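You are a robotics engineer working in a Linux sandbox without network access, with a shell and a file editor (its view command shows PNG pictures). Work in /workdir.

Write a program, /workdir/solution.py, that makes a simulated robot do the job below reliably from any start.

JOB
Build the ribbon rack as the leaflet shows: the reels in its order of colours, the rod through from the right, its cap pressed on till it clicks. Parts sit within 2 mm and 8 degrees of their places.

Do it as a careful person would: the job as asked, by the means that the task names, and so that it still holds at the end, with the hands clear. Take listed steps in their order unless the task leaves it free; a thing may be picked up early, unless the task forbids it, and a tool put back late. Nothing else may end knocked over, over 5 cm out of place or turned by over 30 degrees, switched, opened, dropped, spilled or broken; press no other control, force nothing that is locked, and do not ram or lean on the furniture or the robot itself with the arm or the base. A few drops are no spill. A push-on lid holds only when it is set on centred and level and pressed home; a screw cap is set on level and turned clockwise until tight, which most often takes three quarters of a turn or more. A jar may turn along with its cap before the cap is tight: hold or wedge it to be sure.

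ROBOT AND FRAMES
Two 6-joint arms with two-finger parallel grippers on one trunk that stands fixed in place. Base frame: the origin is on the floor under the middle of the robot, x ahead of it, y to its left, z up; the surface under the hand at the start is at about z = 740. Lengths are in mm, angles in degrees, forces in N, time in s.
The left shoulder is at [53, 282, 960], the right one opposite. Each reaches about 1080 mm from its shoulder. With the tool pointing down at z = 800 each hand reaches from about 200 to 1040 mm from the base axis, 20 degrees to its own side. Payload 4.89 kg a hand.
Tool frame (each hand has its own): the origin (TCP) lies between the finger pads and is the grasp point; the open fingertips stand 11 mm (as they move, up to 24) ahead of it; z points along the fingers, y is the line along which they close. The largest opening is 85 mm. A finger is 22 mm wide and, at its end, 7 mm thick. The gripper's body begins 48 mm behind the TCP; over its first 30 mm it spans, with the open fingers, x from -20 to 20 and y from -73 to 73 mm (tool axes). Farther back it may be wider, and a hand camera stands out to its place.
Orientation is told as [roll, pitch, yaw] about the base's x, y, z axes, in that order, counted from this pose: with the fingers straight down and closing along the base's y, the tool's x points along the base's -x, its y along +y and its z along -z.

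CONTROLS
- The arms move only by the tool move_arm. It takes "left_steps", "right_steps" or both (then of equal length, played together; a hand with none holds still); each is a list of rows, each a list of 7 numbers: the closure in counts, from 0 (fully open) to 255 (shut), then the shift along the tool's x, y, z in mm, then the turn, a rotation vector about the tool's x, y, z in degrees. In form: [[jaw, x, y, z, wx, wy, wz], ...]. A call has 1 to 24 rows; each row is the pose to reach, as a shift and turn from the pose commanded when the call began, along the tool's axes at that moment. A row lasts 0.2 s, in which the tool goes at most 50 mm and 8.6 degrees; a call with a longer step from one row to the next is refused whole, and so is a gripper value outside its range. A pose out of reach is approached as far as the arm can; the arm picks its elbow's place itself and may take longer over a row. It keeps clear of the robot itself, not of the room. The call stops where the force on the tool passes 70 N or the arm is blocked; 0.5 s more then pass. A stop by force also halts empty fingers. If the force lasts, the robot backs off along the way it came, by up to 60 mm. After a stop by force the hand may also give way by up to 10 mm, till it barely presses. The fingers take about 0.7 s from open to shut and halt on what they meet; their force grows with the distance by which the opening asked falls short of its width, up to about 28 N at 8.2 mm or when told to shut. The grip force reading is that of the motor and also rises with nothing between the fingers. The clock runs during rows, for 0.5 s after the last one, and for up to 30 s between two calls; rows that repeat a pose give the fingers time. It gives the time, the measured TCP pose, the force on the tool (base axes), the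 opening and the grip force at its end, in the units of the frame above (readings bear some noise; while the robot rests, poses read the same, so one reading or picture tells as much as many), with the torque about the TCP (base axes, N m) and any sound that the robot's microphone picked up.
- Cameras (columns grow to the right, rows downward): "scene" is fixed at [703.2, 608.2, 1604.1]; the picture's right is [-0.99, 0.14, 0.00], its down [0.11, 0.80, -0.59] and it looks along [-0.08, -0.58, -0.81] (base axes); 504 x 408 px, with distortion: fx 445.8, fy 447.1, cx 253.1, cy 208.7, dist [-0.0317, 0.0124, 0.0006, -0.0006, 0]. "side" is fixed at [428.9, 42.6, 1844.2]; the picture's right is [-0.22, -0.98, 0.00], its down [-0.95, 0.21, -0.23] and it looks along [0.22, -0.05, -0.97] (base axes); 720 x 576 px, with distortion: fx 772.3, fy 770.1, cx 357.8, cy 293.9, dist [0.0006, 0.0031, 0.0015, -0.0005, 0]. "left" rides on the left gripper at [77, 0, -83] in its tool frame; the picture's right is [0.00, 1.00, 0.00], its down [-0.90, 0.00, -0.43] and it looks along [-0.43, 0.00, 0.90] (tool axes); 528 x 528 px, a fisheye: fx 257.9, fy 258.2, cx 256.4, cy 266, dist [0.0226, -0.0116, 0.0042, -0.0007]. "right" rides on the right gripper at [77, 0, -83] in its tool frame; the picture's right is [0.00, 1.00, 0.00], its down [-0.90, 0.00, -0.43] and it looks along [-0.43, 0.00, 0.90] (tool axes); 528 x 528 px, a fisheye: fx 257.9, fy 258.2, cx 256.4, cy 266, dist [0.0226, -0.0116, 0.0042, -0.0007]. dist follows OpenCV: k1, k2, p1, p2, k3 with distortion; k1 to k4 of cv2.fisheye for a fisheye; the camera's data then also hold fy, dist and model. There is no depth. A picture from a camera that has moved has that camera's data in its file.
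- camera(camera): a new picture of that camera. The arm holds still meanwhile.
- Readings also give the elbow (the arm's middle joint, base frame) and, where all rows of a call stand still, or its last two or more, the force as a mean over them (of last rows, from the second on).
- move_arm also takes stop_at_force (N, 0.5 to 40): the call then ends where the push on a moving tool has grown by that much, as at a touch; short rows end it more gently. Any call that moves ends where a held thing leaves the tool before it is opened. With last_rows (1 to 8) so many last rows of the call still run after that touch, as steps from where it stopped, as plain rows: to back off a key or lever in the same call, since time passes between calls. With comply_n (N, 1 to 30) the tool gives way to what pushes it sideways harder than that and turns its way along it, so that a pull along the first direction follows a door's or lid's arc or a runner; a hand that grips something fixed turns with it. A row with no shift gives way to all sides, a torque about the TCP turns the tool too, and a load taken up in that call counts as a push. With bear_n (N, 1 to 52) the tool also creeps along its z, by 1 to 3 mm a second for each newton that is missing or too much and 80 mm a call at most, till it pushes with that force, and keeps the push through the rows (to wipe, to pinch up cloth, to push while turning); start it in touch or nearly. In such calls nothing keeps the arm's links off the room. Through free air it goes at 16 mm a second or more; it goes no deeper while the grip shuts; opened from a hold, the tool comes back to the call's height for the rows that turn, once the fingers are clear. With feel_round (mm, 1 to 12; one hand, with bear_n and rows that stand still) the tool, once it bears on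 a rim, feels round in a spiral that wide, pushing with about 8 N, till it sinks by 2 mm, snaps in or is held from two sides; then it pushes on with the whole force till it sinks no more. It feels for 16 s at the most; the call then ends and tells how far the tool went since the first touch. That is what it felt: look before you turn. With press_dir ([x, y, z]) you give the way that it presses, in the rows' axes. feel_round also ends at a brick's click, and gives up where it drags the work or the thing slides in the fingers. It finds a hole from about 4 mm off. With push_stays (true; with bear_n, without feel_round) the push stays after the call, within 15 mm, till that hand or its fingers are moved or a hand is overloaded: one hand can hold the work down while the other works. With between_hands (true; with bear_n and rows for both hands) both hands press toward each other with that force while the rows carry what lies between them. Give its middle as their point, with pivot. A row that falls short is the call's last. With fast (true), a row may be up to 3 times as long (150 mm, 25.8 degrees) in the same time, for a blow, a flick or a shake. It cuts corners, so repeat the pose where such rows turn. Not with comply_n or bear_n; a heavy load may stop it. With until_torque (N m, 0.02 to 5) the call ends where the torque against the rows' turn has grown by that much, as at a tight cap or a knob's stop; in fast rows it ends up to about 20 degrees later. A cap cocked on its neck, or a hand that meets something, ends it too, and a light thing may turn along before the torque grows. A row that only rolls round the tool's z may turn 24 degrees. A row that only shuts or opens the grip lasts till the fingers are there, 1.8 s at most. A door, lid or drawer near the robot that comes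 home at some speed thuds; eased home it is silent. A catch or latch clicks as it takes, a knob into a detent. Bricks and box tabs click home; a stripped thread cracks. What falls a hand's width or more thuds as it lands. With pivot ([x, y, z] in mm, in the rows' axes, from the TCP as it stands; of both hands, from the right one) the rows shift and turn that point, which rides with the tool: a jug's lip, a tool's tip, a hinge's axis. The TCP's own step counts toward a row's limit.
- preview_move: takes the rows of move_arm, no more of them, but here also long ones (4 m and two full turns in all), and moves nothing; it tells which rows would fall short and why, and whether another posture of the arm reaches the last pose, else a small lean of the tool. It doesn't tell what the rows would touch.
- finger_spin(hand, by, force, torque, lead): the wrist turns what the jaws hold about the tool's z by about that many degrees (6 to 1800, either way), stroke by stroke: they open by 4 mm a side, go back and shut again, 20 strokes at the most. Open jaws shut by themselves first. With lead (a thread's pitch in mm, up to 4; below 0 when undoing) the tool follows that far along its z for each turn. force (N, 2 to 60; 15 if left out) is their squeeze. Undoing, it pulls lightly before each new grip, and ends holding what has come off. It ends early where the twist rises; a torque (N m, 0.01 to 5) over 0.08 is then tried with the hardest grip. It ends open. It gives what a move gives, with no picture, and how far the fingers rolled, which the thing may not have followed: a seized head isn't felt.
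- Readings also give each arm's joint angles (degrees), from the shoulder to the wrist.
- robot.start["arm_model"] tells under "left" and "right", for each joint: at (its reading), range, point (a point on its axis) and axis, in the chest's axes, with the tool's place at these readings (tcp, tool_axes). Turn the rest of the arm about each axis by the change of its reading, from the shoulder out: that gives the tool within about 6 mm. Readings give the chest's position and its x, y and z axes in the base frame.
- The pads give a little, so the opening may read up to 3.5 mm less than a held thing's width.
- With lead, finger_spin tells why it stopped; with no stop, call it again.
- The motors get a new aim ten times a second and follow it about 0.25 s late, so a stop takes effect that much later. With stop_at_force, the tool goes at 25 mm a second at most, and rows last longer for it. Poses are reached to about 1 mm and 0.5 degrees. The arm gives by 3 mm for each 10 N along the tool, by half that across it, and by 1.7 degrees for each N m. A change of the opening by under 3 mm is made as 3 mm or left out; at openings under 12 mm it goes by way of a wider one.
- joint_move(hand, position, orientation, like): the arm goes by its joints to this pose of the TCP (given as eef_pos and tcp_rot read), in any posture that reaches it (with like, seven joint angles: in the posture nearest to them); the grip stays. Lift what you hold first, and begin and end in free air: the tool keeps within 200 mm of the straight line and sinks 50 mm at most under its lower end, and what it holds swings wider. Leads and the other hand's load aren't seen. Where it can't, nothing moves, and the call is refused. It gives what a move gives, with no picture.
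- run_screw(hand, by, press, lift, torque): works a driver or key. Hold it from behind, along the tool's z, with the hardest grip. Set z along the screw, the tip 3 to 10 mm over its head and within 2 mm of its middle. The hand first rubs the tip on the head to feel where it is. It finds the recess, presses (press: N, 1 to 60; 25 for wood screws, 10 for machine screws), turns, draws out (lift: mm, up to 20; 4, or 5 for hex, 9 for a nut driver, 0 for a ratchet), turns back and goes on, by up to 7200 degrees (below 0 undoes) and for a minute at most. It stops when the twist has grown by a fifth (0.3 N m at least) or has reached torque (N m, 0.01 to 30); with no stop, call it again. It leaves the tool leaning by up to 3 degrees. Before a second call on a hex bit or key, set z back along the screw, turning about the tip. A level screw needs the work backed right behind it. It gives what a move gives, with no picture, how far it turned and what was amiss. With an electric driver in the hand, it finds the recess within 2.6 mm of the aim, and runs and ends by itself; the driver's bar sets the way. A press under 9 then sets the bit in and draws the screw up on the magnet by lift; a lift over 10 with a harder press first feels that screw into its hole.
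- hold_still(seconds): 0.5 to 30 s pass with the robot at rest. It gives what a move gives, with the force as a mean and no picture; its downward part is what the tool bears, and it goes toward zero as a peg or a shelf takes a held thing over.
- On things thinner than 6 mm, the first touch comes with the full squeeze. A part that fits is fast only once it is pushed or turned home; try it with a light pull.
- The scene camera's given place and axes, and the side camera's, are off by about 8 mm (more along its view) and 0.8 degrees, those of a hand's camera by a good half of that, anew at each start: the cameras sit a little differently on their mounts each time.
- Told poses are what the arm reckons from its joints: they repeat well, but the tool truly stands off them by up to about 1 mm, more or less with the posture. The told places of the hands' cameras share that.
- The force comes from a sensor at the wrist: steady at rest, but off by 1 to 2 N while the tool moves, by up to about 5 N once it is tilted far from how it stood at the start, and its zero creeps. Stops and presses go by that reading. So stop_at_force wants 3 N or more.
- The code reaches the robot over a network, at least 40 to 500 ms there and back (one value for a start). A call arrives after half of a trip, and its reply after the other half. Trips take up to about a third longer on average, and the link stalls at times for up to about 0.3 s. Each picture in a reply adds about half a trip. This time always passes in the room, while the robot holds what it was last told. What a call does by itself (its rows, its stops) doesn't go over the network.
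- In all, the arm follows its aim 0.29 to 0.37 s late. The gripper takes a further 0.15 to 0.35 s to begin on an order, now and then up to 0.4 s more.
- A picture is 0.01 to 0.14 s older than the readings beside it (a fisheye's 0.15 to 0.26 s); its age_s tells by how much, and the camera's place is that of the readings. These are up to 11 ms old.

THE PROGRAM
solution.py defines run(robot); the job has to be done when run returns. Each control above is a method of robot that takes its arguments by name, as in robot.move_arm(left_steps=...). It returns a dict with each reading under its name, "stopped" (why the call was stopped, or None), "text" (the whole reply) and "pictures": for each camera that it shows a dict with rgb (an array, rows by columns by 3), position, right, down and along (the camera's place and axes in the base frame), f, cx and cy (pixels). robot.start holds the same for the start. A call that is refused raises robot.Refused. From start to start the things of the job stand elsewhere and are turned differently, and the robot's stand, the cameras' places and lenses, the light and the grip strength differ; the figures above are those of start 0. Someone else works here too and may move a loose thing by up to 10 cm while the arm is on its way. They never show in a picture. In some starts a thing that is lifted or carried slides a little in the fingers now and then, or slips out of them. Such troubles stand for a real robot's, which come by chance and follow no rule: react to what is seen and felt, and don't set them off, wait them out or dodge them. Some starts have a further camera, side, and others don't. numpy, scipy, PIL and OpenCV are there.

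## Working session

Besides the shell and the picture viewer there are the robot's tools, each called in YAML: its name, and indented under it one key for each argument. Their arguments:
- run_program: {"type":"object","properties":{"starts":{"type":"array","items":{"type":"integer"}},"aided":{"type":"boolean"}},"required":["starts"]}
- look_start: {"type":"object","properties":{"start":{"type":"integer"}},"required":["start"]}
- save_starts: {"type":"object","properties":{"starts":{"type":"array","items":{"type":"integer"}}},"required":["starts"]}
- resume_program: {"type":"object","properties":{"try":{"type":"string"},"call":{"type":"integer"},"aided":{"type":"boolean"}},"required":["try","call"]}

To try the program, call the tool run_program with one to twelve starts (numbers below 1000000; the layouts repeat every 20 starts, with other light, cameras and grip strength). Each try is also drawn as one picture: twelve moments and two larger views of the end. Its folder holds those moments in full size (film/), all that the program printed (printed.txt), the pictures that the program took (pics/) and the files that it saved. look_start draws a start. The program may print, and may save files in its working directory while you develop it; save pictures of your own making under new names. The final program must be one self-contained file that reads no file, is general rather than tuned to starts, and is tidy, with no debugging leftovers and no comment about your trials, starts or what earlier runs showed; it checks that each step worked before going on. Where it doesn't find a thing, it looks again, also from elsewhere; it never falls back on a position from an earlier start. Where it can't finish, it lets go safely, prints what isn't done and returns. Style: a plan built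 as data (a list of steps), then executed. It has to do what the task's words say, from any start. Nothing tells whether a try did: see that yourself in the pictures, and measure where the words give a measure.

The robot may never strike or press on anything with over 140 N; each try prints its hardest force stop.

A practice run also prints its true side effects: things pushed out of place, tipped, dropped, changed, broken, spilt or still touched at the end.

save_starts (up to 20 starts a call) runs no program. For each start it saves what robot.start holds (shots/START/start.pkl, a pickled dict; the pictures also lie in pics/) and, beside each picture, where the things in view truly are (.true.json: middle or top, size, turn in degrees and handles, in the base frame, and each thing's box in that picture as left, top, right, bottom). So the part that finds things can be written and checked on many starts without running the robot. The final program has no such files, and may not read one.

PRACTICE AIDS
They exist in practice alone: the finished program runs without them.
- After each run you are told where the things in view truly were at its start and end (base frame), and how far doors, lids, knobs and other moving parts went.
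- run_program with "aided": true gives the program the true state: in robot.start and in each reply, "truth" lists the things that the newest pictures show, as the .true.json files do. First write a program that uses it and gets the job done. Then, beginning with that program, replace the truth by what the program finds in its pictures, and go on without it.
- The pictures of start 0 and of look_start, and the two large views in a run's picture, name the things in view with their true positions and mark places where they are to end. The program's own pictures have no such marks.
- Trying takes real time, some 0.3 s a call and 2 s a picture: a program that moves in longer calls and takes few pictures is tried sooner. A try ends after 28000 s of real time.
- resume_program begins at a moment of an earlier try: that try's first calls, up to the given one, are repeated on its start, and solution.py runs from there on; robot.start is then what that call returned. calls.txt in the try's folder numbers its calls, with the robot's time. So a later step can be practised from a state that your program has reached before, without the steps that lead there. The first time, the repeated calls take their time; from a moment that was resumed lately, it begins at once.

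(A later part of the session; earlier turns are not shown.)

run_program:
  starts: [131,132,133,134,135,136,137,138,139]

```text
start 131: the program ran to its end; ended at 1748 s after 637 calls; force stops 0; side effects: none; picture: runs/032_start131/film.png
truly, at the start (base frame, mm): rack base middle [458.0, -52.0, 758.0], turned -18.0 degrees; end cheek middle [632.0, 296.0, 784.0], turned -88.0 degrees; divider middle [540.0, 338.0, 778.0], turned -88.0 degrees; divider middle [542.0, 292.0, 778.0], turned -88.0 degrees; divider middle [546.0, 200.0, 778.0], turned -88.0 degrees; divider middle [630.0, 342.0, 778.0], turned -88.0 degrees; divider middle [634.0, 250.0, 778.0], turned -88.0 degrees; divider middle [636.0, 204.0, 778.0], turned -88.0 degrees; end cheek middle [544.0, 246.0, 784.0], turned -88.0 degrees; ribbon reel middle [542.0, -246.0, 751.0], turned 111.0 degrees; ribbon reel middle [751.0, -304.0, 751.0], turned -21.0 degrees; ribbon reel middle [415.0, -355.0, 751.0], turned 78.0 degrees; ribbon reel middle [646.0, -293.0, 751.0], turned 163.0 degrees; ribbon reel middle [573.0, -536.0, 751.0], turned 46.0 degrees; ribbon reel middle [842.0, -362.0, 751.0], turned 125.0 degrees; ribbon reel middle [530.0, -404.0, 751.0], turned 74.0 degrees
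truly, at the end (base frame, mm): rack base middle [640.0, -60.0, 758.0], turned -78.0 degrees; end cheek middle [676.0, -167.0, 787.0], turned -78.0 degrees; divider middle [663.0, -104.0, 781.0], turned -78.0 degrees; divider middle [656.0, -73.0, 781.0], turned -78.0 degrees; divider middle [637.0, 20.0, 781.0], turned -78.0 degrees; divider middle [669.0, -135.0, 781.0], turned -78.0 degrees; divider middle [650.0, -42.0, 781.0], turned -78.0 degrees; divider middle [643.0, -11.0, 781.0], turned -78.0 degrees; end cheek middle [630.0, 54.0, 787.0], turned -78.0 degrees; ribbon reel middle [633.0, 36.0, 790.0], turned -168.0 degrees; ribbon reel middle [640.0, 6.0, 789.0], turned -168.0 degrees; ribbon reel middle [646.0, -25.0, 789.0], turned -168.0 degrees; ribbon reel middle [653.0, -56.0, 790.0], turned -168.0 degrees; ribbon reel middle [660.0, -88.0, 789.0], turned -168.0 degrees; ribbon reel middle [666.0, -119.0, 789.0], turned -168.0 degrees; ribbon reel middle [673.0, -149.0, 790.0], turned -168.0 degrees
left cheek: the left cheek has left the left hand
divider 6: the divider 6 has left the left hand
orange reel: the right hand did not get where it was sent
orange reel: the right hand did not get where it was sent
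rod: the rod has left the right hand
cap: no grip brings the cap to its seat
cap: the cap has left the right hand
cap: the cap does not show in the fingers
ruler: the ruler has left the left hand
the rack is built

start 132: the program ran to its end; ended at 1368 s after 526 calls; force stops 0; side effects: none; picture: runs/032_start132/film.png
truly, at the start (base frame, mm): rack base middle [769.0, -12.0, 758.0], turned 79.0 degrees; end cheek middle [836.0, 351.0, 784.0], turned -71.0 degrees; divider middle [736.0, 365.0, 778.0], turned -71.0 degrees; divider middle [751.0, 322.0, 778.0], turned -71.0 degrees; divider middle [781.0, 235.0, 778.0], turned -71.0 degrees; divider middle [821.0, 395.0, 778.0], turned -71.0 degrees; divider middle [851.0, 308.0, 778.0], turned -71.0 degrees; divider middle [866.0, 264.0, 778.0], turned -71.0 degrees; end cheek middle [766.0, 278.0, 784.0], turned -71.0 degrees; ribbon reel middle [716.0, -308.0, 751.0], turned -105.0 degrees; ribbon reel middle [893.0, -174.0, 751.0], turned 177.0 degrees; ribbon reel middle [676.0, -429.0, 751.0], turned 26.0 degrees; ribbon reel middle [806.0, -201.0, 751.0], turned 71.0 degrees; ribbon reel middle [767.0, -389.0, 751.0], turned -174.0 degrees; ribbon reel middle [911.0, -315.0, 751.0], turned 75.0 degrees; ribbon reel middle [535.0, -220.0, 751.0], turned 139.0 degrees
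truly, at the end (base frame, mm): rack base middle [745.0, -12.0, 758.0], turned -90.0 degrees; end cheek middle [757.0, -125.0, 787.0], turned -90.0 degrees; divider middle [758.0, -59.0, 781.0], turned -90.0 degrees; divider middle [758.0, -28.0, 781.0], turned -90.0 degrees; divider middle [758.0, 67.0, 781.0], turned -90.0 degrees; divider middle [757.0, -91.0, 781.0], turned -90.0 degrees; divider middle [758.0, 4.0, 781.0], turned -90.0 degrees; divider middle [758.0, 36.0, 781.0], turned -90.0 degrees; end cheek middle [758.0, 101.0, 787.0], turned -90.0 degrees; ribbon reel middle [758.0, 84.0, 790.0], turned 0.0 degrees; ribbon reel middle [758.0, 51.0, 790.0], turned 0.0 degrees; ribbon reel middle [758.0, 20.0, 790.0], turned 0.0 degrees; ribbon reel middle [758.0, -12.0, 790.0], turned 0.0 degrees; ribbon reel middle [758.0, -43.0, 789.0], turned 180.0 degrees; ribbon reel middle [758.0, -75.0, 790.0], turned 180.0 degrees; ribbon reel middle [757.0, -106.0, 790.0], turned 180.0 degrees
right cheek: the right cheek has left the left hand
divider 3: the divider 3 has left the left hand
orange reel: the orange reel has left the right hand
rod: the rod has left the right hand
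cap: the cap has left the left hand
the rack is built

start 133: the program ran to its end; ended at 1667 s after 596 calls; force stops 0; side effects: none; picture: runs/032_start133/film.png
truly, at the start (base frame, mm): rack base middle [597.0, 65.0, 758.0], turned -33.0 degrees; end cheek middle [744.0, 334.0, 784.0], turned -113.0 degrees; divider middle [679.0, 412.0, 778.0], turned -113.0 degrees; divider middle [661.0, 369.0, 778.0], turned -113.0 degrees; divider middle [625.0, 285.0, 778.0], turned -113.0 degrees; divider middle [762.0, 377.0, 778.0], turned -113.0 degrees; divider middle [726.0, 292.0, 778.0], turned -113.0 degrees; divider middle [708.0, 250.0, 778.0], turned -113.0 degrees; end cheek middle [643.0, 327.0, 784.0], turned -113.0 degrees; ribbon reel middle [672.0, -304.0, 751.0], turned 104.0 degrees; ribbon reel middle [760.0, -179.0, 751.0], turned 101.0 degrees; ribbon reel middle [551.0, -473.0, 751.0], turned 68.0 degrees; ribbon reel middle [588.0, -104.0, 751.0], turned 62.0 degrees; ribbon reel middle [646.0, -416.0, 751.0], turned 130.0 degrees; ribbon reel middle [683.0, -195.0, 751.0], turned 90.0 degrees; ribbon reel middle [577.0, -297.0, 751.0], turned -100.0 degrees
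truly, at the end (base frame, mm): rack base middle [670.0, 31.0, 758.0], turned -78.0 degrees; end cheek middle [706.0, -77.0, 787.0], turned -78.0 degrees; divider middle [699.0, -44.0, 781.0], turned -78.0 degrees; divider middle [686.0, 18.0, 781.0], turned -78.0 degrees; divider middle [673.0, 80.0, 781.0], turned -78.0 degrees; divider middle [693.0, -13.0, 781.0], turned -78.0 degrees; divider middle [679.0, 49.0, 781.0], turned -78.0 degrees; divider middle [666.0, 110.0, 781.0], turned -78.0 degrees; end cheek middle [659.0, 144.0, 787.0], turned -78.0 degrees; ribbon reel middle [663.0, 126.0, 789.0], turned 12.0 degrees; ribbon reel middle [669.0, 95.0, 790.0], turned 12.0 degrees; ribbon reel middle [676.0, 64.0, 789.0], turned -168.0 degrees; ribbon reel middle [683.0, 32.0, 789.0], turned 12.0 degrees; ribbon reel middle [689.0, 2.0, 790.0], turned -168.0 degrees; ribbon reel middle [695.0, -29.0, 790.0], turned -168.0 degrees; ribbon reel middle [702.0, -60.0, 790.0], turned 12.0 degrees
standing the base: the base is not where it was
right cheek: the right cheek has left the left hand
divider 3: the divider 3 has left the left hand
orange reel: the orange reel has left the right hand
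rod: the rod has left the right hand
cap: the cap has left the left hand
cap: the cap does not show in the fingers
ruler: the ruler has left the right hand
the rack is built

start 134: the program ran to its end; ended at 1347 s after 534 calls; force stops 0; side effects: none; picture: runs/032_start134/film.png
truly, at the start (base frame, mm): rack base middle [614.0, -79.0, 758.0], turned 179.0 degrees; end cheek middle [662.0, 245.0, 784.0], turned -63.0 degrees; divider middle [560.0, 246.0, 778.0], turned -63.0 degrees; divider middle [581.0, 205.0, 778.0], turned -63.0 degrees; divider middle [622.0, 122.0, 778.0], turned -63.0 degrees; divider middle [641.0, 286.0, 778.0], turned -63.0 degrees; divider middle [682.0, 204.0, 778.0], turned -63.0 degrees; divider middle [703.0, 163.0, 778.0], turned -63.0 degrees; end cheek middle [602.0, 163.0, 784.0], turned -63.0 degrees; ribbon reel middle [712.0, -441.0, 751.0], turned 158.0 degrees; ribbon reel middle [818.0, -279.0, 751.0], turned -157.0 degrees; ribbon reel middle [594.0, -592.0, 751.0], turned 78.0 degrees; ribbon reel middle [650.0, -216.0, 751.0], turned 145.0 degrees; ribbon reel middle [824.0, -580.0, 751.0], turned 143.0 degrees; ribbon reel middle [853.0, -369.0, 751.0], turned -63.0 degrees; ribbon reel middle [476.0, -316.0, 751.0], turned -9.0 degrees
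truly, at the end (base frame, mm): rack base middle [685.0, -46.0, 758.0], turned -90.0 degrees; end cheek middle [699.0, -159.0, 787.0], turned 90.0 degrees; divider middle [698.0, -93.0, 781.0], turned -90.0 degrees; divider middle [698.0, -62.0, 781.0], turned -90.0 degrees; divider middle [697.0, 34.0, 781.0], turned -90.0 degrees; divider middle [698.0, -125.0, 781.0], turned -90.0 degrees; divider middle [697.0, -30.0, 781.0], turned -90.0 degrees; divider middle [697.0, 2.0, 781.0], turned -90.0 degrees; end cheek middle [697.0, 67.0, 787.0], turned -90.0 degrees; ribbon reel middle [697.0, 50.0, 790.0], turned -180.0 degrees; ribbon reel middle [697.0, 18.0, 790.0], turned -180.0 degrees; ribbon reel middle [697.0, -13.0, 789.0], turned -180.0 degrees; ribbon reel middle [698.0, -44.0, 790.0], turned 0.0 degrees; ribbon reel middle [698.0, -78.0, 789.0], turned -180.0 degrees; ribbon reel middle [698.0, -109.0, 789.0], turned 0.0 degrees; ribbon reel middle [698.0, -141.0, 789.0], turned 0.0 degrees
right cheek: the right cheek has left the left hand
divider 2: the divider 2 has left the left hand
pink reel: the pink reel has left the right hand
rod: the rod has left the right hand
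cap: the cap has left the left hand
cap: the cap is not where it was
ruler: the ruler has left the right hand
the rack is built

start 135: the program ran to its end; ended at 1991 s after 796 calls; force stops 0; side effects: none; picture: runs/032_start135/film.png
truly, at the start (base frame, mm): rack base middle [619.0, -107.0, 758.0], turned -107.0 degrees; end cheek middle [795.0, 245.0, 784.0], turned -91.0 degrees; divider middle [706.0, 293.0, 778.0], turned -91.0 degrees; divider middle [705.0, 247.0, 778.0], turned -91.0 degrees; divider middle [704.0, 155.0, 778.0], turned -91.0 degrees; divider middle [796.0, 291.0, 778.0], turned -91.0 degrees; divider middle [795.0, 199.0, 778.0], turned -91.0 degrees; divider middle [794.0, 153.0, 778.0], turned -91.0 degrees; end cheek middle [705.0, 201.0, 784.0], turned -91.0 degrees; ribbon reel middle [662.0, -402.0, 751.0], turned 4.0 degrees; ribbon reel middle [818.0, -305.0, 751.0], turned 89.0 degrees; ribbon reel middle [564.0, -536.0, 751.0], turned 36.0 degrees; ribbon reel middle [833.0, -211.0, 751.0], turned -158.0 degrees; ribbon reel middle [830.0, -554.0, 751.0], turned 173.0 degrees; ribbon reel middle [781.0, -433.0, 751.0], turned -124.0 degrees; ribbon reel middle [529.0, -385.0, 751.0], turned -52.0 degrees
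truly, at the end (base frame, mm): rack base middle [619.0, -108.0, 758.0], turned -107.0 degrees; end cheek middle [599.0, -220.0, 787.0], turned -107.0 degrees; divider middle [608.0, -187.0, 781.0], turned -107.0 degrees; divider middle [627.0, -127.0, 781.0], turned -107.0 degrees; divider middle [645.0, -66.0, 781.0], turned -107.0 degrees; divider middle [618.0, -157.0, 781.0], turned -107.0 degrees; divider middle [636.0, -97.0, 781.0], turned -107.0 degrees; divider middle [655.0, -35.0, 781.0], turned -107.0 degrees; end cheek middle [664.0, -4.0, 787.0], turned -107.0 degrees; ribbon reel middle [659.0, -20.0, 790.0], turned -17.0 degrees; ribbon reel middle [650.0, -50.0, 790.0], turned -17.0 degrees; ribbon reel middle [641.0, -80.0, 789.0], turned -17.0 degrees; ribbon reel middle [631.0, -111.0, 789.0], turned 163.0 degrees; ribbon reel middle [622.0, -142.0, 789.0], turned 163.0 degrees; ribbon reel middle [613.0, -172.0, 789.0], turned -17.0 degrees; ribbon reel middle [604.0, -201.0, 790.0], turned -17.0 degrees
left cheek: the left cheek has left the left hand
divider 2: the divider 2 has left the left hand
blue reel: the blue reel has left the right hand
blue reel: the blue reel is nowhere to be seen
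blue reel: the blue reel is nowhere to be seen
blue reel: the blue reel is nowhere to be seen
blue reel: the blue reel is nowhere to be seen
rod: the rod has left the right hand
rod: the left hand did not get where it was sent
cap: the cap has left the left hand
ruler: the ruler has left the left hand
the rack is built

start 136: the program ran to its end; ended at 1257 s after 515 calls; force stops 0; side effects: none; picture: runs/032_start136/film.png
truly, at the start (base frame, mm): rack base middle [716.0, 22.0, 758.0], turned -91.0 degrees; end cheek middle [628.0, 320.0, 784.0], turned -65.0 degrees; divider middle [527.0, 324.0, 778.0], turned -65.0 degrees; divider middle [546.0, 282.0, 778.0], turned -65.0 degrees; divider middle [585.0, 199.0, 778.0], turned -65.0 degrees; divider middle [609.0, 362.0, 778.0], turned -65.0 degrees; divider middle [647.0, 278.0, 778.0], turned -65.0 degrees; divider middle [667.0, 237.0, 778.0], turned -65.0 degrees; end cheek middle [566.0, 240.0, 784.0], turned -65.0 degrees; ribbon reel middle [800.0, -356.0, 751.0], turned 28.0 degrees; ribbon reel middle [792.0, -205.0, 751.0], turned -11.0 degrees; ribbon reel middle [563.0, -418.0, 751.0], turned -164.0 degrees; ribbon reel middle [678.0, -254.0, 751.0], turned 82.0 degrees; ribbon reel middle [758.0, -468.0, 751.0], turned 107.0 degrees; ribbon reel middle [961.0, -281.0, 751.0], turned -89.0 degrees; ribbon reel middle [551.0, -160.0, 751.0], turned -174.0 degrees
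truly, at the end (base frame, mm): rack base middle [716.0, 22.0, 758.0], turned -91.0 degrees; end cheek middle [727.0, -91.0, 787.0], turned -91.0 degrees; divider middle [728.0, -25.0, 781.0], turned -91.0 degrees; divider middle [729.0, 6.0, 781.0], turned -91.0 degrees; divider middle [730.0, 102.0, 781.0], turned -91.0 degrees; divider middle [728.0, -57.0, 781.0], turned -91.0 degrees; divider middle [729.0, 38.0, 781.0], turned -91.0 degrees; divider middle [729.0, 70.0, 781.0], turned -91.0 degrees; end cheek middle [730.0, 135.0, 787.0], turned -91.0 degrees; ribbon reel middle [730.0, 118.0, 790.0], turned -1.0 degrees; ribbon reel middle [730.0, 85.0, 790.0], turned 179.0 degrees; ribbon reel middle [729.0, 54.0, 790.0], turned 179.0 degrees; ribbon reel middle [729.0, 22.0, 790.0], turned -1.0 degrees; ribbon reel middle [728.0, -10.0, 790.0], turned -1.0 degrees; ribbon reel middle [728.0, -42.0, 789.0], turned -1.0 degrees; ribbon reel middle [727.0, -72.0, 790.0], turned 179.0 degrees
right cheek: the right cheek has left the left hand
divider 2: the divider 2 has left the left hand
purple reel: the purple reel has left the right hand
rod: the rod has left the right hand
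cap: the cap has left the left hand
ruler: the ruler has left the left hand
the rack is built

start 137: the program ran to its end; ended at 1460 s after 548 calls; force stops 0; side effects: none; picture: runs/032_start137/film.png
truly, at the start (base frame, mm): rack base middle [690.0, -139.0, 758.0], turned -89.0 degrees; end cheek middle [816.0, 130.0, 784.0], turned -91.0 degrees; divider middle [727.0, 177.0, 778.0], turned -91.0 degrees; divider middle [726.0, 131.0, 778.0], turned -91.0 degrees; divider middle [725.0, 39.0, 778.0], turned -91.0 degrees; divider middle [817.0, 176.0, 778.0], turned -91.0 degrees; divider middle [816.0, 84.0, 778.0], turned -91.0 degrees; divider middle [815.0, 38.0, 778.0], turned -91.0 degrees; end cheek middle [726.0, 85.0, 784.0], turned -91.0 degrees; ribbon reel middle [708.0, -456.0, 751.0], turned 110.0 degrees; ribbon reel middle [795.0, -317.0, 751.0], turned 98.0 degrees; ribbon reel middle [620.0, -576.0, 751.0], turned 107.0 degrees; ribbon reel middle [635.0, -346.0, 751.0], turned -1.0 degrees; ribbon reel middle [725.0, -569.0, 751.0], turned 58.0 degrees; ribbon reel middle [832.0, -460.0, 751.0], turned 51.0 degrees; ribbon reel middle [592.0, -456.0, 751.0], turned -3.0 degrees
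truly, at the end (base frame, mm): rack base middle [691.0, -139.0, 758.0], turned -89.0 degrees; end cheek middle [705.0, -252.0, 787.0], turned -89.0 degrees; divider middle [705.0, -218.0, 781.0], turned -89.0 degrees; divider middle [704.0, -155.0, 781.0], turned -89.0 degrees; divider middle [703.0, -92.0, 781.0], turned -89.0 degrees; divider middle [704.0, -187.0, 781.0], turned -89.0 degrees; divider middle [703.0, -123.0, 781.0], turned -89.0 degrees; divider middle [702.0, -60.0, 781.0], turned -89.0 degrees; end cheek middle [702.0, -26.0, 787.0], turned -89.0 degrees; ribbon reel middle [702.0, -44.0, 790.0], turned 1.0 degrees; ribbon reel middle [703.0, -76.0, 790.0], turned 1.0 degrees; ribbon reel middle [703.0, -107.0, 789.0], turned -179.0 degrees; ribbon reel middle [704.0, -139.0, 790.0], turned 1.0 degrees; ribbon reel middle [704.0, -171.0, 790.0], turned 1.0 degrees; ribbon reel middle [705.0, -203.0, 790.0], turned -179.0 degrees; ribbon reel middle [705.0, -233.0, 789.0], turned 1.0 degrees
right cheek: the right cheek has left the right hand
right cheek: the right cheek is not where it was
divider 1: the divider 1 has left the left hand
blue reel: the blue reel has left the right hand
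rod: the rod has left the right hand
ruler: the ruler has left the right hand
the rack is built

start 138: the program ran to its end; ended at 1649 s after 645 calls; force stops 0; side effects: none; picture: runs/032_start138/film.png
truly, at the start (base frame, mm): rack base middle [655.0, -22.0, 758.0], turned -81.0 degrees; end cheek middle [744.0, 278.0, 784.0], turned -91.0 degrees; divider middle [654.0, 326.0, 778.0], turned -91.0 degrees; divider middle [654.0, 280.0, 778.0], turned -91.0 degrees; divider middle [652.0, 188.0, 778.0], turned -91.0 degrees; divider middle [744.0, 324.0, 778.0], turned -91.0 degrees; divider middle [743.0, 232.0, 778.0], turned -91.0 degrees; divider middle [742.0, 186.0, 778.0], turned -91.0 degrees; end cheek middle [653.0, 234.0, 784.0], turned -91.0 degrees; ribbon reel middle [609.0, -368.0, 751.0], turned 85.0 degrees; ribbon reel middle [776.0, -220.0, 751.0], turned 94.0 degrees; ribbon reel middle [486.0, -462.0, 751.0], turned -89.0 degrees; ribbon reel middle [592.0, -209.0, 751.0], turned -144.0 degrees; ribbon reel middle [713.0, -448.0, 751.0], turned -103.0 degrees; ribbon reel middle [850.0, -366.0, 751.0], turned 75.0 degrees; ribbon reel middle [434.0, -305.0, 751.0], turned 45.0 degrees
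truly, at the end (base frame, mm): rack base middle [655.0, -22.0, 758.0], turned -81.0 degrees; end cheek middle [685.0, -131.0, 787.0], turned -81.0 degrees; divider middle [680.0, -98.0, 781.0], turned -81.0 degrees; divider middle [670.0, -35.0, 781.0], turned -81.0 degrees; divider middle [661.0, 27.0, 781.0], turned -81.0 degrees; divider middle [675.0, -66.0, 781.0], turned -81.0 degrees; divider middle [665.0, -4.0, 781.0], turned -81.0 degrees; divider middle [656.0, 59.0, 781.0], turned -81.0 degrees; end cheek middle [651.0, 92.0, 787.0], turned -81.0 degrees; ribbon reel middle [653.0, 75.0, 790.0], turned -171.0 degrees; ribbon reel middle [658.0, 42.0, 790.0], turned 9.0 degrees; ribbon reel middle [663.0, 12.0, 789.0], turned 9.0 degrees; ribbon reel middle [668.0, -20.0, 789.0], turned -171.0 degrees; ribbon reel middle [672.0, -51.0, 789.0], turned -171.0 degrees; ribbon reel middle [677.0, -82.0, 789.0], turned -171.0 degrees; ribbon reel middle [682.0, -114.0, 790.0], turned -171.0 degrees
left cheek: the left cheek has left the left hand
divider 6: the divider 6 has left the left hand
red reel: the red reel has left the right hand
red reel: the red reel is not where it was
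rod: the rod has left the right hand
rod: the left hand did not get where it was sent
cap: the cap has left the left hand
ruler: the ruler has left the left hand
ruler: no grip brings the ruler to its seat
the rack is built

start 139: the program ran to its end; ended at 1231 s after 497 calls; force stops 0; side effects: none; picture: runs/032_start139/film.png
truly, at the start (base frame, mm): rack base middle [688.0, -56.0, 758.0], turned -89.0 degrees; end cheek middle [752.0, 237.0, 784.0], turned -119.0 degrees; divider middle [696.0, 321.0, 778.0], turned -119.0 degrees; divider middle [673.0, 281.0, 778.0], turned -119.0 degrees; divider middle [628.0, 201.0, 778.0], turned -119.0 degrees; divider middle [774.0, 278.0, 778.0], turned -119.0 degrees; divider middle [729.0, 197.0, 778.0], turned -119.0 degrees; divider middle [707.0, 157.0, 778.0], turned -119.0 degrees; end cheek middle [651.0, 241.0, 784.0], turned -119.0 degrees; ribbon reel middle [774.0, -435.0, 751.0], turned 119.0 degrees; ribbon reel middle [815.0, -311.0, 751.0], turned -113.0 degrees; ribbon reel middle [569.0, -553.0, 751.0], turned -129.0 degrees; ribbon reel middle [694.0, -279.0, 751.0], turned 150.0 degrees; ribbon reel middle [756.0, -610.0, 751.0], turned -135.0 degrees; ribbon reel middle [855.0, -428.0, 751.0], turned -90.0 degrees; ribbon reel middle [522.0, -380.0, 751.0], turned -80.0 degrees
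truly, at the end (base frame, mm): rack base middle [688.0, -55.0, 758.0], turned -89.0 degrees; end cheek middle [699.0, 58.0, 787.0], turned -89.0 degrees; divider middle [702.0, -135.0, 781.0], turned -89.0 degrees; divider middle [702.0, -103.0, 781.0], turned -89.0 degrees; divider middle [701.0, -39.0, 781.0], turned -89.0 degrees; divider middle [701.0, -71.0, 781.0], turned -89.0 degrees; divider middle [700.0, -8.0, 781.0], turned -89.0 degrees; divider middle [700.0, 24.0, 781.0], turned -89.0 degrees; end cheek middle [703.0, -168.0, 787.0], turned -89.0 degrees; ribbon reel middle [699.0, 39.0, 790.0], turned 1.0 degrees; ribbon reel middle [700.0, 8.0, 790.0], turned -179.0 degrees; ribbon reel middle [700.0, -23.0, 790.0], turned -179.0 degrees; ribbon reel middle [701.0, -54.0, 790.0], turned 1.0 degrees; ribbon reel middle [702.0, -85.0, 789.0], turned -179.0 degrees; ribbon reel middle [702.0, -119.0, 790.0], turned 1.0 degrees; ribbon reel middle [703.0, -150.0, 790.0], turned 1.0 degrees
the check before the rod: the reels are not in the leaflet's order
the rack is built
```

```bash
cd /workdir && for r in 131 135 138; do echo == $r; grep -B5 -A2 "did not get where" runs/032_start$r/log.txt | cut -c1-210; done; echo; grep -B6 -A8 "standing the base: " runs/032_start133/log.txt | cut -c1-200
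```

```text
== 131
[199 484s]   grip orange reel w54+18 right c5.6 t49/41 s0
[202 494s]   sight orange reel m2.16 q0.89 n91 moved[-0.5 -0.5  0.1] 0.0deg cpu0.1 
[204 498s]   sight orange reel m1.52 q0.58 n37 moved[-0.2 -0.4  0. ] 0.1deg cpu0.1 
[205 501s]   fingers right 0 -> 53.0
[207 510s]   ! practice drop [] ('right', array([643. ,  -7.2, 872.3]), array([ 2.7, -0.1, 10.1]))
[209 513s] PRINT orange reel: the right hand did not get where it was sent
[214 524s] PRINT orange reel: the right hand did not get where it was sent
[218 530s]   held orange reel m2.01 q0.95 n58 moved[ 3.5 -5.  -8.3] 0.3deg cpu0.1  w 53.0
[220 534s]   fingers right 60 -> 60.5
== 135
[562 1404s]   sight base m1.43 q0.69 n809 moved[-0.1 -0.2  0. ] 0.2deg cpu0.4 
[563 1408s]   ! stopped in row 11 (right hand): the force on the tool changed by as much as [] ('right', array([ 585.5, -263.5,  806.8]), array([ 0.6,  0. , -1.7]))
[564 1408s]   sight base m1.40 q0.69 n812 moved[ 0.  -0.1  0. ] 0.1deg cpu0.4 
[569 1416s]   held rod m0.90 q0.47 n68 moved[ 0.1  0.3 -0.3] 0.9deg cpu0.4  w 7.6
[569 1416s]   sight base m1.29 q0.64 n1402 moved[ 1.  -0.3  0.2] 0.2deg cpu1.0 
[575 1433s] PRINT rod: the left hand did not get where it was sent
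[580 1445s]   held rod m1.32 q0.68 n34 moved[  0.1  -2.4 -13.4] 6.6deg cpu0.1  w 7.6
[582 1449s]   fingers right 14 -> 14.4
== 138
[347 813s]   sight base m1.52 q0.80 n926 moved[ 0.  -0.3  0. ] 0.1deg cpu0.3 
[348 816s]   ! stopped in row 9 (right hand): the force on the tool changed by as much as  [] ('right', array([ 693.6, -182. ,  805.1]), array([-0.3, -0.2, -0.4]))
[349 816s]   sight base m1.49 q0.80 n928 moved[ 0.1 -0.2 -0.1] 0.1deg cpu0.3 
[354 820s]   held rod m1.16 q0.70 n103 moved[-0.   0.1  0.3] 0.7deg cpu0.4  w 7.6
[354 820s]   sight base m1.43 q0.75 n1730 moved[-0.4 -0.   0.5] 0.3deg cpu0.8 
[360 836s] PRINT rod: the left hand did not get where it was sent
[366 850s]   held rod m1.01 q0.44 n24 moved[ -0.1  -8.2 -22.8] 8.1deg cpu0.1  w 7.6
[368 853s]   fingers right 14 -> 14.4

[41 92s]   search ruler 8 views rests 2.25[ 454. -255.  741.] 2.25[ 454. -255.  741.] 2.15[ 454. -255.  741.]
[41 92s]   search rod 8 views rests 1.29[802. -55. 760.] 0.83[780. 106. 760.] 0.79[ 535. -209.  760.]
[41 92s]   search cap 8 views rests 1.97[ 536. -217.  740.] -0.72[643. 308. 740.] -0.73[758. 325. 740.]
[41 92s] STEP standing the base cpu 36
[41 92s]   grip base w48+18 left c0.3 t0/0 s0
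[43 121s]   sight base m0.88 q0.45 n259 moved[14.6  4.6  0.1] 1.0deg cpu0.2 
[43 121s] PRINT standing the base: the base is not where it was
[47 129s]   search base 1 views rests 1.95[532. 120. 740.] 1.95[532. 120. 740.] 1.95[532. 120. 740.]
[47 129s]   find base True 
[47 129s] STEP standing the base cpu 39
[47 129s]   grip base w48+18 left c0.3 t0/0 s0
[49 136s]   sight base m1.99 q0.86 n506 moved[-0.  -0.2  0.3] 0.2deg cpu0.3 
[51 140s]   sight base m1.90 q0.88 n388 moved[ 0.  -0.2 -0.1] 0.0deg cpu0.2 
[52 143s]   fingers left 0 -> 48.1
[55 152s]   fingers left 54 -> 54.3
```

```bash
cd /workdir && awk '/blue reel has left/{f=1} /STEP purple/{f=0} f' runs/032_start135/log.txt | cut -c1-170 | head -70
```

```text
[300 776s] PRINT blue reel: the blue reel has left the right hand
[304 784s]   sight base m1.66 q0.84 n718 moved[ 0.1 -0.1  0. ] 0.1deg cpu0.4 
[304 784s]   in_rack blue reel 1 q0.34 n25 [-0.7 -0.  -0. ]
[304 784s]   search blue reel 1 views rests -24.33[ 623. -141.  790.] -24.80[ 611. -139.  862.] -26.67[ 619. -157.  769.]
[306 790s]   sight base m1.64 q0.83 n1397 moved[-0.2 -0.3 -0. ] 0.2deg cpu0.6 
[306 790s]   in_rack blue reel 2 q0.33 n47 [-0.8 -0.   0. ]
[306 790s]   search blue reel 2 views rests -10.34[ 633. -109.  789.] -24.44[ 629. -140.  865.] -24.75[ 623. -141.  790.]
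[306 790s]   in_rack blue reel 2 q0.33 n47 [-0.8 -0.   0. ]
[306 790s]   search blue reel 2 views free -24.75[ 623. -141.  790.] -26.59[ 595. -160.  785.]
[309 802s]   sight base m1.67 q0.83 n2147 moved[ 0.  -0.2  0.1] 0.1deg cpu0.9 
[309 802s]   in_rack blue reel 3 q0.29 n59 [-0.7 -0.   0.1]
[309 802s]   search blue reel 3 views rests -24.60[ 623. -141.  790.] -25.12[ 623. -142.  862.] -26.30[ 620. -143.  800.]
[309 802s]   in_rack blue reel 3 q0.29 n59 [-0.7 -0.   0.1]
[309 802s]   search blue reel 3 views free -24.60[ 623. -141.  790.] -28.75[ 593. -160.  759.]
[328 842s]   in_rack blue reel 11 q0.34 n153 [-2.1 -0.  -0.1]
[328 842s]   search blue reel 11 views rests 0.92[ 980. -679.  767.] -0.36[1011. -490.  767.] -4.03[1015.  140.  767.]
[328 842s]   in_rack blue reel 11 q0.34 n153 [-2.1 -0.  -0.1]
[328 842s]   search blue reel 11 views free -0.26[ 961. -677.  755.] -4.39[1056.  161.  756.] -20.94[1026. -518.  782.]
[328 842s]   find blue reel False 
[328 842s] PRINT blue reel: the blue reel is nowhere to be seen
[332 854s]   sight base m1.68 q0.84 n714 moved[-0.2 -0.  -0. ] 0.1deg cpu0.3 
[332 854s]   in_rack blue reel 1 q0.32 n24 [-1.7  0.   0. ]
[332 854s]   search blue reel 1 views rests -24.86[ 623. -140.  790.] -24.88[ 612. -140.  862.] -26.73[ 612. -175.  767.]
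[334 860s]   sight base m1.65 q0.82 n1388 moved[ 0.  -0.2  0.2] 0.2deg cpu0.6 
[334 860s]   in_rack blue reel 2 q0.26 n37 [-0.5  0.   0.1]
[334 860s]   search blue reel 2 views rests -10.66[ 632. -110.  792.] -24.59[ 623. -142.  790.] -24.92[ 617. -143.  863.]
[334 860s]   in_rack blue reel 2 q0.26 n37 [-0.5  0.   0.1]
[334 860s]   search blue reel 2 views free -24.59[ 623. -142.  790.] -26.76[ 590. -172.  779.]
[337 872s]   sight base m1.67 q0.82 n2125 moved[ 0.  -0.1  0.1] 0.1deg cpu0.8 
[337 872s]   in_rack blue reel 3 q0.26 n59 [-2.9 -0.1  0. ]
[337 872s]   search blue reel 3 views rests -11.23[ 632. -112.  791.] -24.66[ 624. -139.  790.] -25.28[ 625. -142.  863.]
[337 872s]   in_rack blue reel 3 q0.26 n59 [-2.9 -0.1  0. ]
[337 872s]   search blue reel 3 views free -24.49[ 577. -151.  814.] -24.66[ 624. -139.  790.]
[355 910s]   in_rack blue reel 11 q0.34 n153 [-1.9 -0.  -0.2]
[355 910s]   search blue reel 11 views rests 1.13[ 991. -689.  751.] -0.40[1014.  213.  767.] -1.28[1013. -538.  767.]
[355 910s]   in_rack blue reel 11 q0.34 n153 [-1.9 -0.  -0.2]
[355 910s]   search blue reel 11 views free 0.18[ 961. -677.  757.] -2.93[1035.  142.  772.] -21.20[1052. -513.  761.]
[355 910s]   find blue reel False 
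[355 910s] PRINT blue reel: the blue reel is nowhere to be seen
[359 922s]   sight base m1.60 q0.83 n600 moved[-0.4 -0.  -0.1] 0.1deg cpu0.4 
[359 922s]   in_rack blue reel 1 q0.31 n23 [-1.8 -0.  -0. ]
[359 922s]   search blue reel 1 views rests -24.50[ 623. -140.  790.] -25.08[ 624. -142.  863.] -26.33[ 612. -175.  767.]
[361 928s]   sight base m1.60 q0.81 n1187 moved[ 0.1 -0.4 -0.1] 0.2deg cpu0.7 
[361 928s]   in_rack blue reel 2 q0.37 n48 [-0.5 -0.3  0.1]
[361 928s]   search blue reel 2 views rests -10.58[ 633. -110.  792.] -24.67[ 623. -142.  790.] -24.87[ 626. -146.  860.]
[361 928s]   in_rack blue reel 2 q0.37 n48 [-0.5 -0.3  0.1]
[361 928s]   search blue reel 2 views free -24.67[ 623. -142.  790.] -26.21[ 618. -140.  782.]
[364 941s]   sight base m1.62 q0.81 n1902 moved[-0.1  0.1  0.1] 0.1deg cpu0.9 
[364 941s]   in_rack blue reel 3 q0.35 n67 [-0.3 -0.2  0.1]
[364 941s]   search blue reel 3 views rests -17.52[ 633. -111.  788.] -24.45[ 623. -142.  790.] -24.68[ 625. -133.  857.]
[364 941s]   in_rack blue reel 3 q0.35 n67 [-0.3 -0.2  0.1]
[364 941s]   search blue reel 3 views free -24.45[ 623. -142.  790.] -27.00[ 619. -141.  784.]
[382 978s]   in_rack blue reel 11 q0.36 n154 [-0.3 -0.3  0.1]
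[382 978s]   search blue reel 11 views rests 1.07[ 984. -682.  767.] -2.62[1017. -513.  767.] -2.71[1041. -550.  751.]
[382 978s]   in_rack blue reel 11 q0.36 n154 [-0.3 -0.3  0.1]
[382 978s]   search blue reel 11 views free 0.90[ 959. -668.  761.] -3.31[1046.  158.  764.] -20.83[1022. -520.  781.]
[382 978s]   find blue reel False 
[382 978s] PRINT blue reel: the blue reel is nowhere to be seen
[386 991s]   sight base m1.66 q0.84 n719 moved[-0.1  0.   0.3] 0.0deg cpu0.3 
[386 991s]   in_rack blue reel 1 q0.34 n25 [-2.  0.  0.]
[386 991s]   search blue reel 1 views rests -24.29[ 623. -140.  790.] -24.60[ 611. -141.  864.] -26.24[ 612. -178.  767.]
[388 997s]   sight base m1.63 q0.82 n1382 moved[-0.1 -0.1  0.1] 0.2deg cpu0.7 
[388 997s]   in_rack blue reel 2 q0.36 n51 [-0.7  0.1  0.1]
[388 997s]   search blue reel 2 views rests -10.77[ 633. -109.  790.] -24.49[ 623. -141.  790.] -25.13[ 623. -142.  862.]
[388 997s]   in_rack blue reel 2 q0.36 n51 [-0.7  0.1  0.1]
[388 997s]   search blue reel 2 views free -24.49[ 623. -141.  790.] -24.55[ 577. -144.  809.]
[391 1009s]   sight base m1.67 q0.82 n2135 moved[ 0.  -0.2  0.1] 0.1deg cpu0.9 
[391 1009s]   in_rack blue reel 3 q0.31 n63 [-0.8  0.  -0. ]
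[391 1009s]   search blue reel 3 views rests -24.49[ 623. -141.  790.] -25.12[ 623. -142.  862.] -27.49[ 622. -139.  767.]
[391 1009s]   in_rack blue reel 3 q0.31 n63 [-0.8  0.  -0. ]
```

```bash
cd /workdir && export OMP_NUM_THREADS=1 OPENBLAS_NUM_THREADS=1 && awk '/STEP cap/{f=1} /STEP ruler/{f=0} f' runs/032_start131/log.txt | cut -c1-130 | grep -v "  !  \|fingers" | head -64; echo; awk '/STEP ruler/{f=1} /STEP centr/{f=0} f' runs/032_start138/log.txt | cut -c1-130 | grep -v "fingers" | head -60
```

```text
[385 925s] STEP cap cpu 124
[385 925s]   grip cap w22+18 left c7.3 t49/41 s0
[388 940s]   sight cap m1.95 q0.82 n40 moved[-0.3  0.5 -0. ] 0.0deg cpu0.1 
[390 944s]   sight cap m1.86 q0.68 n23 moved[-0.4  0.7  0.3] 0.0deg cpu0.1 
[391 946s]   grip cap w22+18 None
[391 946s]   grip cap w22+18 right c5.5 t53/38 s3
[395 988s]   sight cap m1.62 q0.64 n32 moved[ 1.9 -2.7  0. ] 0.0deg cpu0.1 
[395 988s]   grip cap w22+18 right c1.2 t11/11 s0
[397 995s]   sight cap m1.81 q0.69 n31 moved[-0.1  0.9  0. ] 0.0deg cpu0.1 
[399 999s]   sight cap m1.82 q0.72 n33 moved[ 0.1 -0.3  0.2] 0.0deg cpu0.1 
[402 1004s]   held cap m1.26 q0.56 n18 moved[ 0.8  1.4 -2. ] 0.2deg cpu0.1  w 21.4
[406 1011s]   sight cap m1.98 q0.82 n37 moved[-1.6 -2.4 -0. ] 0.0deg cpu0.1 
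[406 1011s]   grip cap w22+18 left c6.0 t49/41 s0
[410 1025s]   sight cap m1.39 q0.42 n16 moved[-1.   0.4  0. ] 0.0deg cpu0.1 
[410 1025s]   grip cap w22+18 None
[410 1025s]   grip cap w22+18 right c5.4 t52/38 s3
[414 1067s]   sight cap m1.66 q0.62 n31 moved[0.8 0.6 0. ] 0.0deg cpu0.1 
[414 1067s]   grip cap w22+18 right c0.6 t4/4 s0
[416 1073s]   sight cap m1.87 q0.74 n34 moved[0.1 0.1 0.1] 0.0deg cpu0.1 
[418 1077s]   sight cap m1.87 q0.79 n37 moved[-0.1  0.1  0.2] 0.0deg cpu0.1 
[421 1081s]   held cap m1.59 q0.83 n25 moved[ 0.6  0.2 -0.4] 0.5deg cpu0.1  w 21.4
[425 1087s]   sight cap m1.85 q0.74 n34 moved[-0.  -0.5  0.1] 0.0deg cpu0.1 
[425 1087s]   grip cap w22+18 left c5.7 t49/41 s0
[429 1102s]   sight cap m1.51 q0.55 n21 moved[-1.3  0.8  0. ] 0.0deg cpu0.1 
[429 1102s]   grip cap w22+18 None
[429 1102s]   grip cap w22+18 right c5.5 t53/38 s3
[433 1144s]   sight cap m1.35 q0.51 n30 moved[-2.5  0.7  0.1] 0.0deg cpu0.1 
[433 1144s]   grip cap w22+18 right c0.5 t4/4 s0
[435 1150s]   sight cap m1.89 q0.76 n35 moved[-0.2 -0.   0.1] 0.0deg cpu0.1 
[437 1153s]   sight cap m1.72 q0.64 n30 moved[-0.   0.1  0.2] 0.0deg cpu0.1 
[440 1158s]   held cap m1.50 q0.75 n24 moved[ 0.2  0.2 -0.3] 0.3deg cpu0.1  w 21.8
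[444 1165s]   sight cap m1.90 q0.76 n35 moved[ 0.  -0.4  0.1] 0.0deg cpu0.1 
[444 1165s]   grip cap w22+18 left c5.7 t49/41 s0
[448 1179s]   sight cap m1.50 q0.47 n18 moved[-0.9  1.1  0. ] 0.0deg cpu0.1 
[448 1179s]   grip cap w22+18 None
[448 1179s]   grip cap w22+18 right c5.5 t45/45 s4
[452 1222s]   sight cap m1.50 q0.59 n34 moved[-2.2  1.1  0. ] 0.0deg cpu0.1 
[452 1222s]   grip cap w22+18 right c0.5 t4/4 s0
[454 1227s]   sight cap m1.76 q0.66 n31 moved[ 0.5 -0.2  0. ] 0.0deg cpu0.1 
[456 1231s]   sight cap m1.80 q0.72 n34 moved[-0.4  0.3  0.1] 0.0deg cpu0.1 
[459 1235s]   held cap m1.54 q0.80 n24 moved[ 0.2  0.2 -0.1] 0.3deg cpu0.1  w 21.4
[463 1241s]   sight cap m1.91 q0.78 n36 moved[-0.1  0.3  0.1] 0.0deg cpu0.1 
[463 1241s] PRINT cap: no grip brings the cap to its seat
[465 1245s] STEP cap cpu 500
[465 1245s]   grip cap w22+18 left c5.7 t49/41 s0
[469 1259s]   sight cap m1.47 q0.47 n18 moved[-1.3  0.7  0. ] 0.0deg cpu0.1 
[469 1259s]   grip cap w22+18 None
[469 1259s]   grip cap w22+18 right c5.5 t53/38 s3
[473 1301s]   sight cap m1.39 q0.57 n34 moved[-2.5  0.6  0.2] 0.0deg cpu0.1 
[473 1301s]   grip cap w22+18 left c0.5 t4/4 s0
[476 1312s]   sight cap m1.77 q0.70 n32 moved[ 0.7 -0.4  0. ] 0.0deg cpu0.1 
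[478 1316s]   sight cap m1.63 q0.66 n31 moved[-0.2  0.2  0.2] 0.0deg cpu0.1 
[481 1320s]   held cap m1.53 q0.84 n27 moved[ 0.1  0.2 -0.2] 0.6deg cpu0.1  w 21.8
[485 1327s]   sight cap m1.81 q0.74 n34 moved[-0.6 -0.3  0. ] 0.0deg cpu0.1 
[485 1327s]   grip cap w22+18 left c5.7 t49/41 s0
[487 1335s]   sight cap m1.49 q0.50 n19 moved[-0.8  1.   0. ] 0.0deg cpu0.1 
[487 1335s]   grip cap w22+18 None
[487 1335s]   grip cap w22+18 right c5.5 t52/38 s3
[491 1377s]   sight cap m1.38 q0.56 n33 moved[-2.3  0.5  0.2] 0.0deg cpu0.1 
[491 1377s]   grip cap w22+18 right c0.5 t4/4 s0
[493 1383s]   sight cap m1.81 q0.70 n33 moved[-0. -0.  0.] 0.0deg cpu0.1 
[495 1386s]   sight cap m1.78 q0.70 n33 moved[-0.2  0.2  0.1] 0.0deg cpu0.1 
[497 1392s]   ! practice drop [] ('right', array([501.2,   0.5, 786.3]), array([-0.5,  0.4,  0. ]))
[497 1392s] PRINT cap: the cap has left the right hand

[485 1146s] STEP ruler cpu 314
[485 1146s]   grip ruler w18+18 left c2.8 t0/5 s5
[487 1153s]   sight ruler m2.33 q1.00 n144 moved[ 0.3 -0.2 -0.3] 0.0deg cpu0.1 
[489 1157s]   sight ruler m2.24 q1.00 n106 moved[0.1 0.1 0.1] 0.0deg cpu0.1 
[491 1164s]   ! practice drop [] ('left', array([568.9,  -3.8, 820.2]), array([ 0.1, -0.5, -0.5]))
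[491 1164s] PRINT ruler: the ruler has left the left hand
[495 1171s]   sight base m1.41 q0.73 n562 moved[-0.1  0.4  0. ] 0.2deg cpu0.4 
[495 1171s]   in_rack ruler 1 q0.22 n33 [ 0.1  0.4 -0.1]
[495 1171s]   search ruler 1 views rests 2.29[538.   4. 749.] 2.29[538.   4. 749.] 2.29[538.   4. 749.]
[495 1171s]   find ruler True 
[495 1171s] STEP ruler cpu 320
[495 1171s]   grip ruler w18+18 None
[495 1171s]   grip ruler w18+18 None
[495 1171s]   grip ruler w10+18 right c2.5 t0/45 s0
[499 1214s]   sight ruler m2.29 q1.00 n104 moved[0.1 0.4 0.2] 0.0deg cpu0.1 
[501 1218s]   sight ruler m2.23 q1.00 n88 moved[-0.1  0.1  0. ] 0.0deg cpu0.1 
[504 1223s]   held ruler m1.86 q1.00 n59 moved[-0.   0.1 -0.1] 0.4deg cpu0.1  w 10.0
[508 1229s]   sight ruler m1.13 q0.39 n47 moved[-1.5  2.5 -0. ] 0.4deg cpu0.1 
[508 1229s]   grip ruler w18+18 None
[508 1229s]   grip ruler w18+18 None
[508 1229s]   grip ruler w10+18 left c2.5 t0/45 s0
[512 1272s]   sight ruler m2.30 q1.00 n104 moved[ 0.2 -0.1  0.1] 0.1deg cpu0.1 
[514 1275s]   sight ruler m2.24 q1.00 n86 moved[0.2 0.2 0. ] 0.0deg cpu0.1 
[517 1280s]   held ruler m1.83 q1.00 n59 moved[-0.4 -0.1 -0.3] 0.8deg cpu0.1  w 10.0
[521 1286s]   sight ruler m1.01 q0.37 n45 moved[-1. -2.  0.] 0.3deg cpu0.2 
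[521 1286s]   grip ruler w18+18 None
[521 1286s]   grip ruler w18+18 None
[521 1286s]   grip ruler w10+18 left c2.8 t4/45 s0
[523 1320s]   sight ruler m2.29 q1.00 n104 moved[ 0.3 -0.2  0.3] 0.1deg cpu0.1 
[525 1323s]   sight ruler m2.28 q1.00 n82 moved[ 0.1  0.1 -0.1] 0.0deg cpu0.1 
[528 1329s]   held ruler m1.85 q1.00 n56 moved[-0.  -0.1 -0. ] 0.4deg cpu0.1  w 10.0
[532 1335s]   sight ruler m0.99 q0.24 n28 moved[-0.7 -1.8 -0. ] 0.4deg cpu0.1 
[532 1335s]   grip ruler w18+18 None
[532 1335s]   grip ruler w18+18 None
[532 1335s]   grip ruler w10+18 left c2.8 t4/45 s0
[534 1368s]   sight ruler m2.30 q1.00 n104 moved[-0.2  0.   0.2] 0.0deg cpu0.1 
[536 1372s]   sight ruler m2.27 q1.00 n82 moved[ 0.1 -0.  -0.1] 0.1deg cpu0.1 
[539 1377s]   held ruler m1.84 q1.00 n56 moved[ 0.1 -0.2 -0.1] 0.6deg cpu0.1  w 10.0
[543 1383s]   sight ruler m0.99 q0.28 n33 moved[ 0.3 -0.7  0. ] 0.3deg cpu0.2 
[543 1383s] PRINT ruler: no grip brings the ruler to its seat
[545 1386s] STEP ruler cpu 780
[545 1386s]   grip ruler w18+18 None
[545 1386s]   grip ruler w18+18 None
[545 1386s]   grip ruler w10+18 left c2.8 t4/45 s0
[547 1420s]   sight ruler m2.29 q1.00 n104 moved[-0.1  0.1  0.2] 0.1deg cpu0.1 
[549 1424s]   sight ruler m2.27 q1.00 n82 moved[-0.3 -0.  -0.1] 0.0deg cpu0.2 
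[552 1429s]   held ruler m1.86 q1.00 n55 moved[ 0.1 -0.1 -0.1] 0.6deg cpu0.1  w 10.0
[556 1435s]   sight ruler m1.33 q0.57 n65 moved[ 8.4 -3.1  0.2] 0.2deg cpu0.2 
[556 1435s]   grip ruler w18+18 right c2.4 t0/5 s5
[560 1451s]   sight ruler m2.35 q1.00 n144 moved[-0.3  0.6  0. ] 0.1deg cpu0.1 
[562 1455s]   sight ruler m2.30 q1.00 n109 moved[-0.   0.   0.2] 0.1deg cpu0.1 
[565 1460s]   held ruler m1.60 q1.00 n87 moved[0.  0.  0.7] 0.3deg cpu0.1  w 18.0
[565 1460s]   sight base m1.11 q0.69 n353 moved[-0.2  0.5  0.5] 0.4deg cpu0.3 
[570 1467s]   sight base m1.16 q0.69 n466 moved[-0.   0.3  0.3] 0.2deg cpu0.4 
[570 1467s]   in_rack ruler 1 q0.98 n136 [0.1 0.9 0.2]
```

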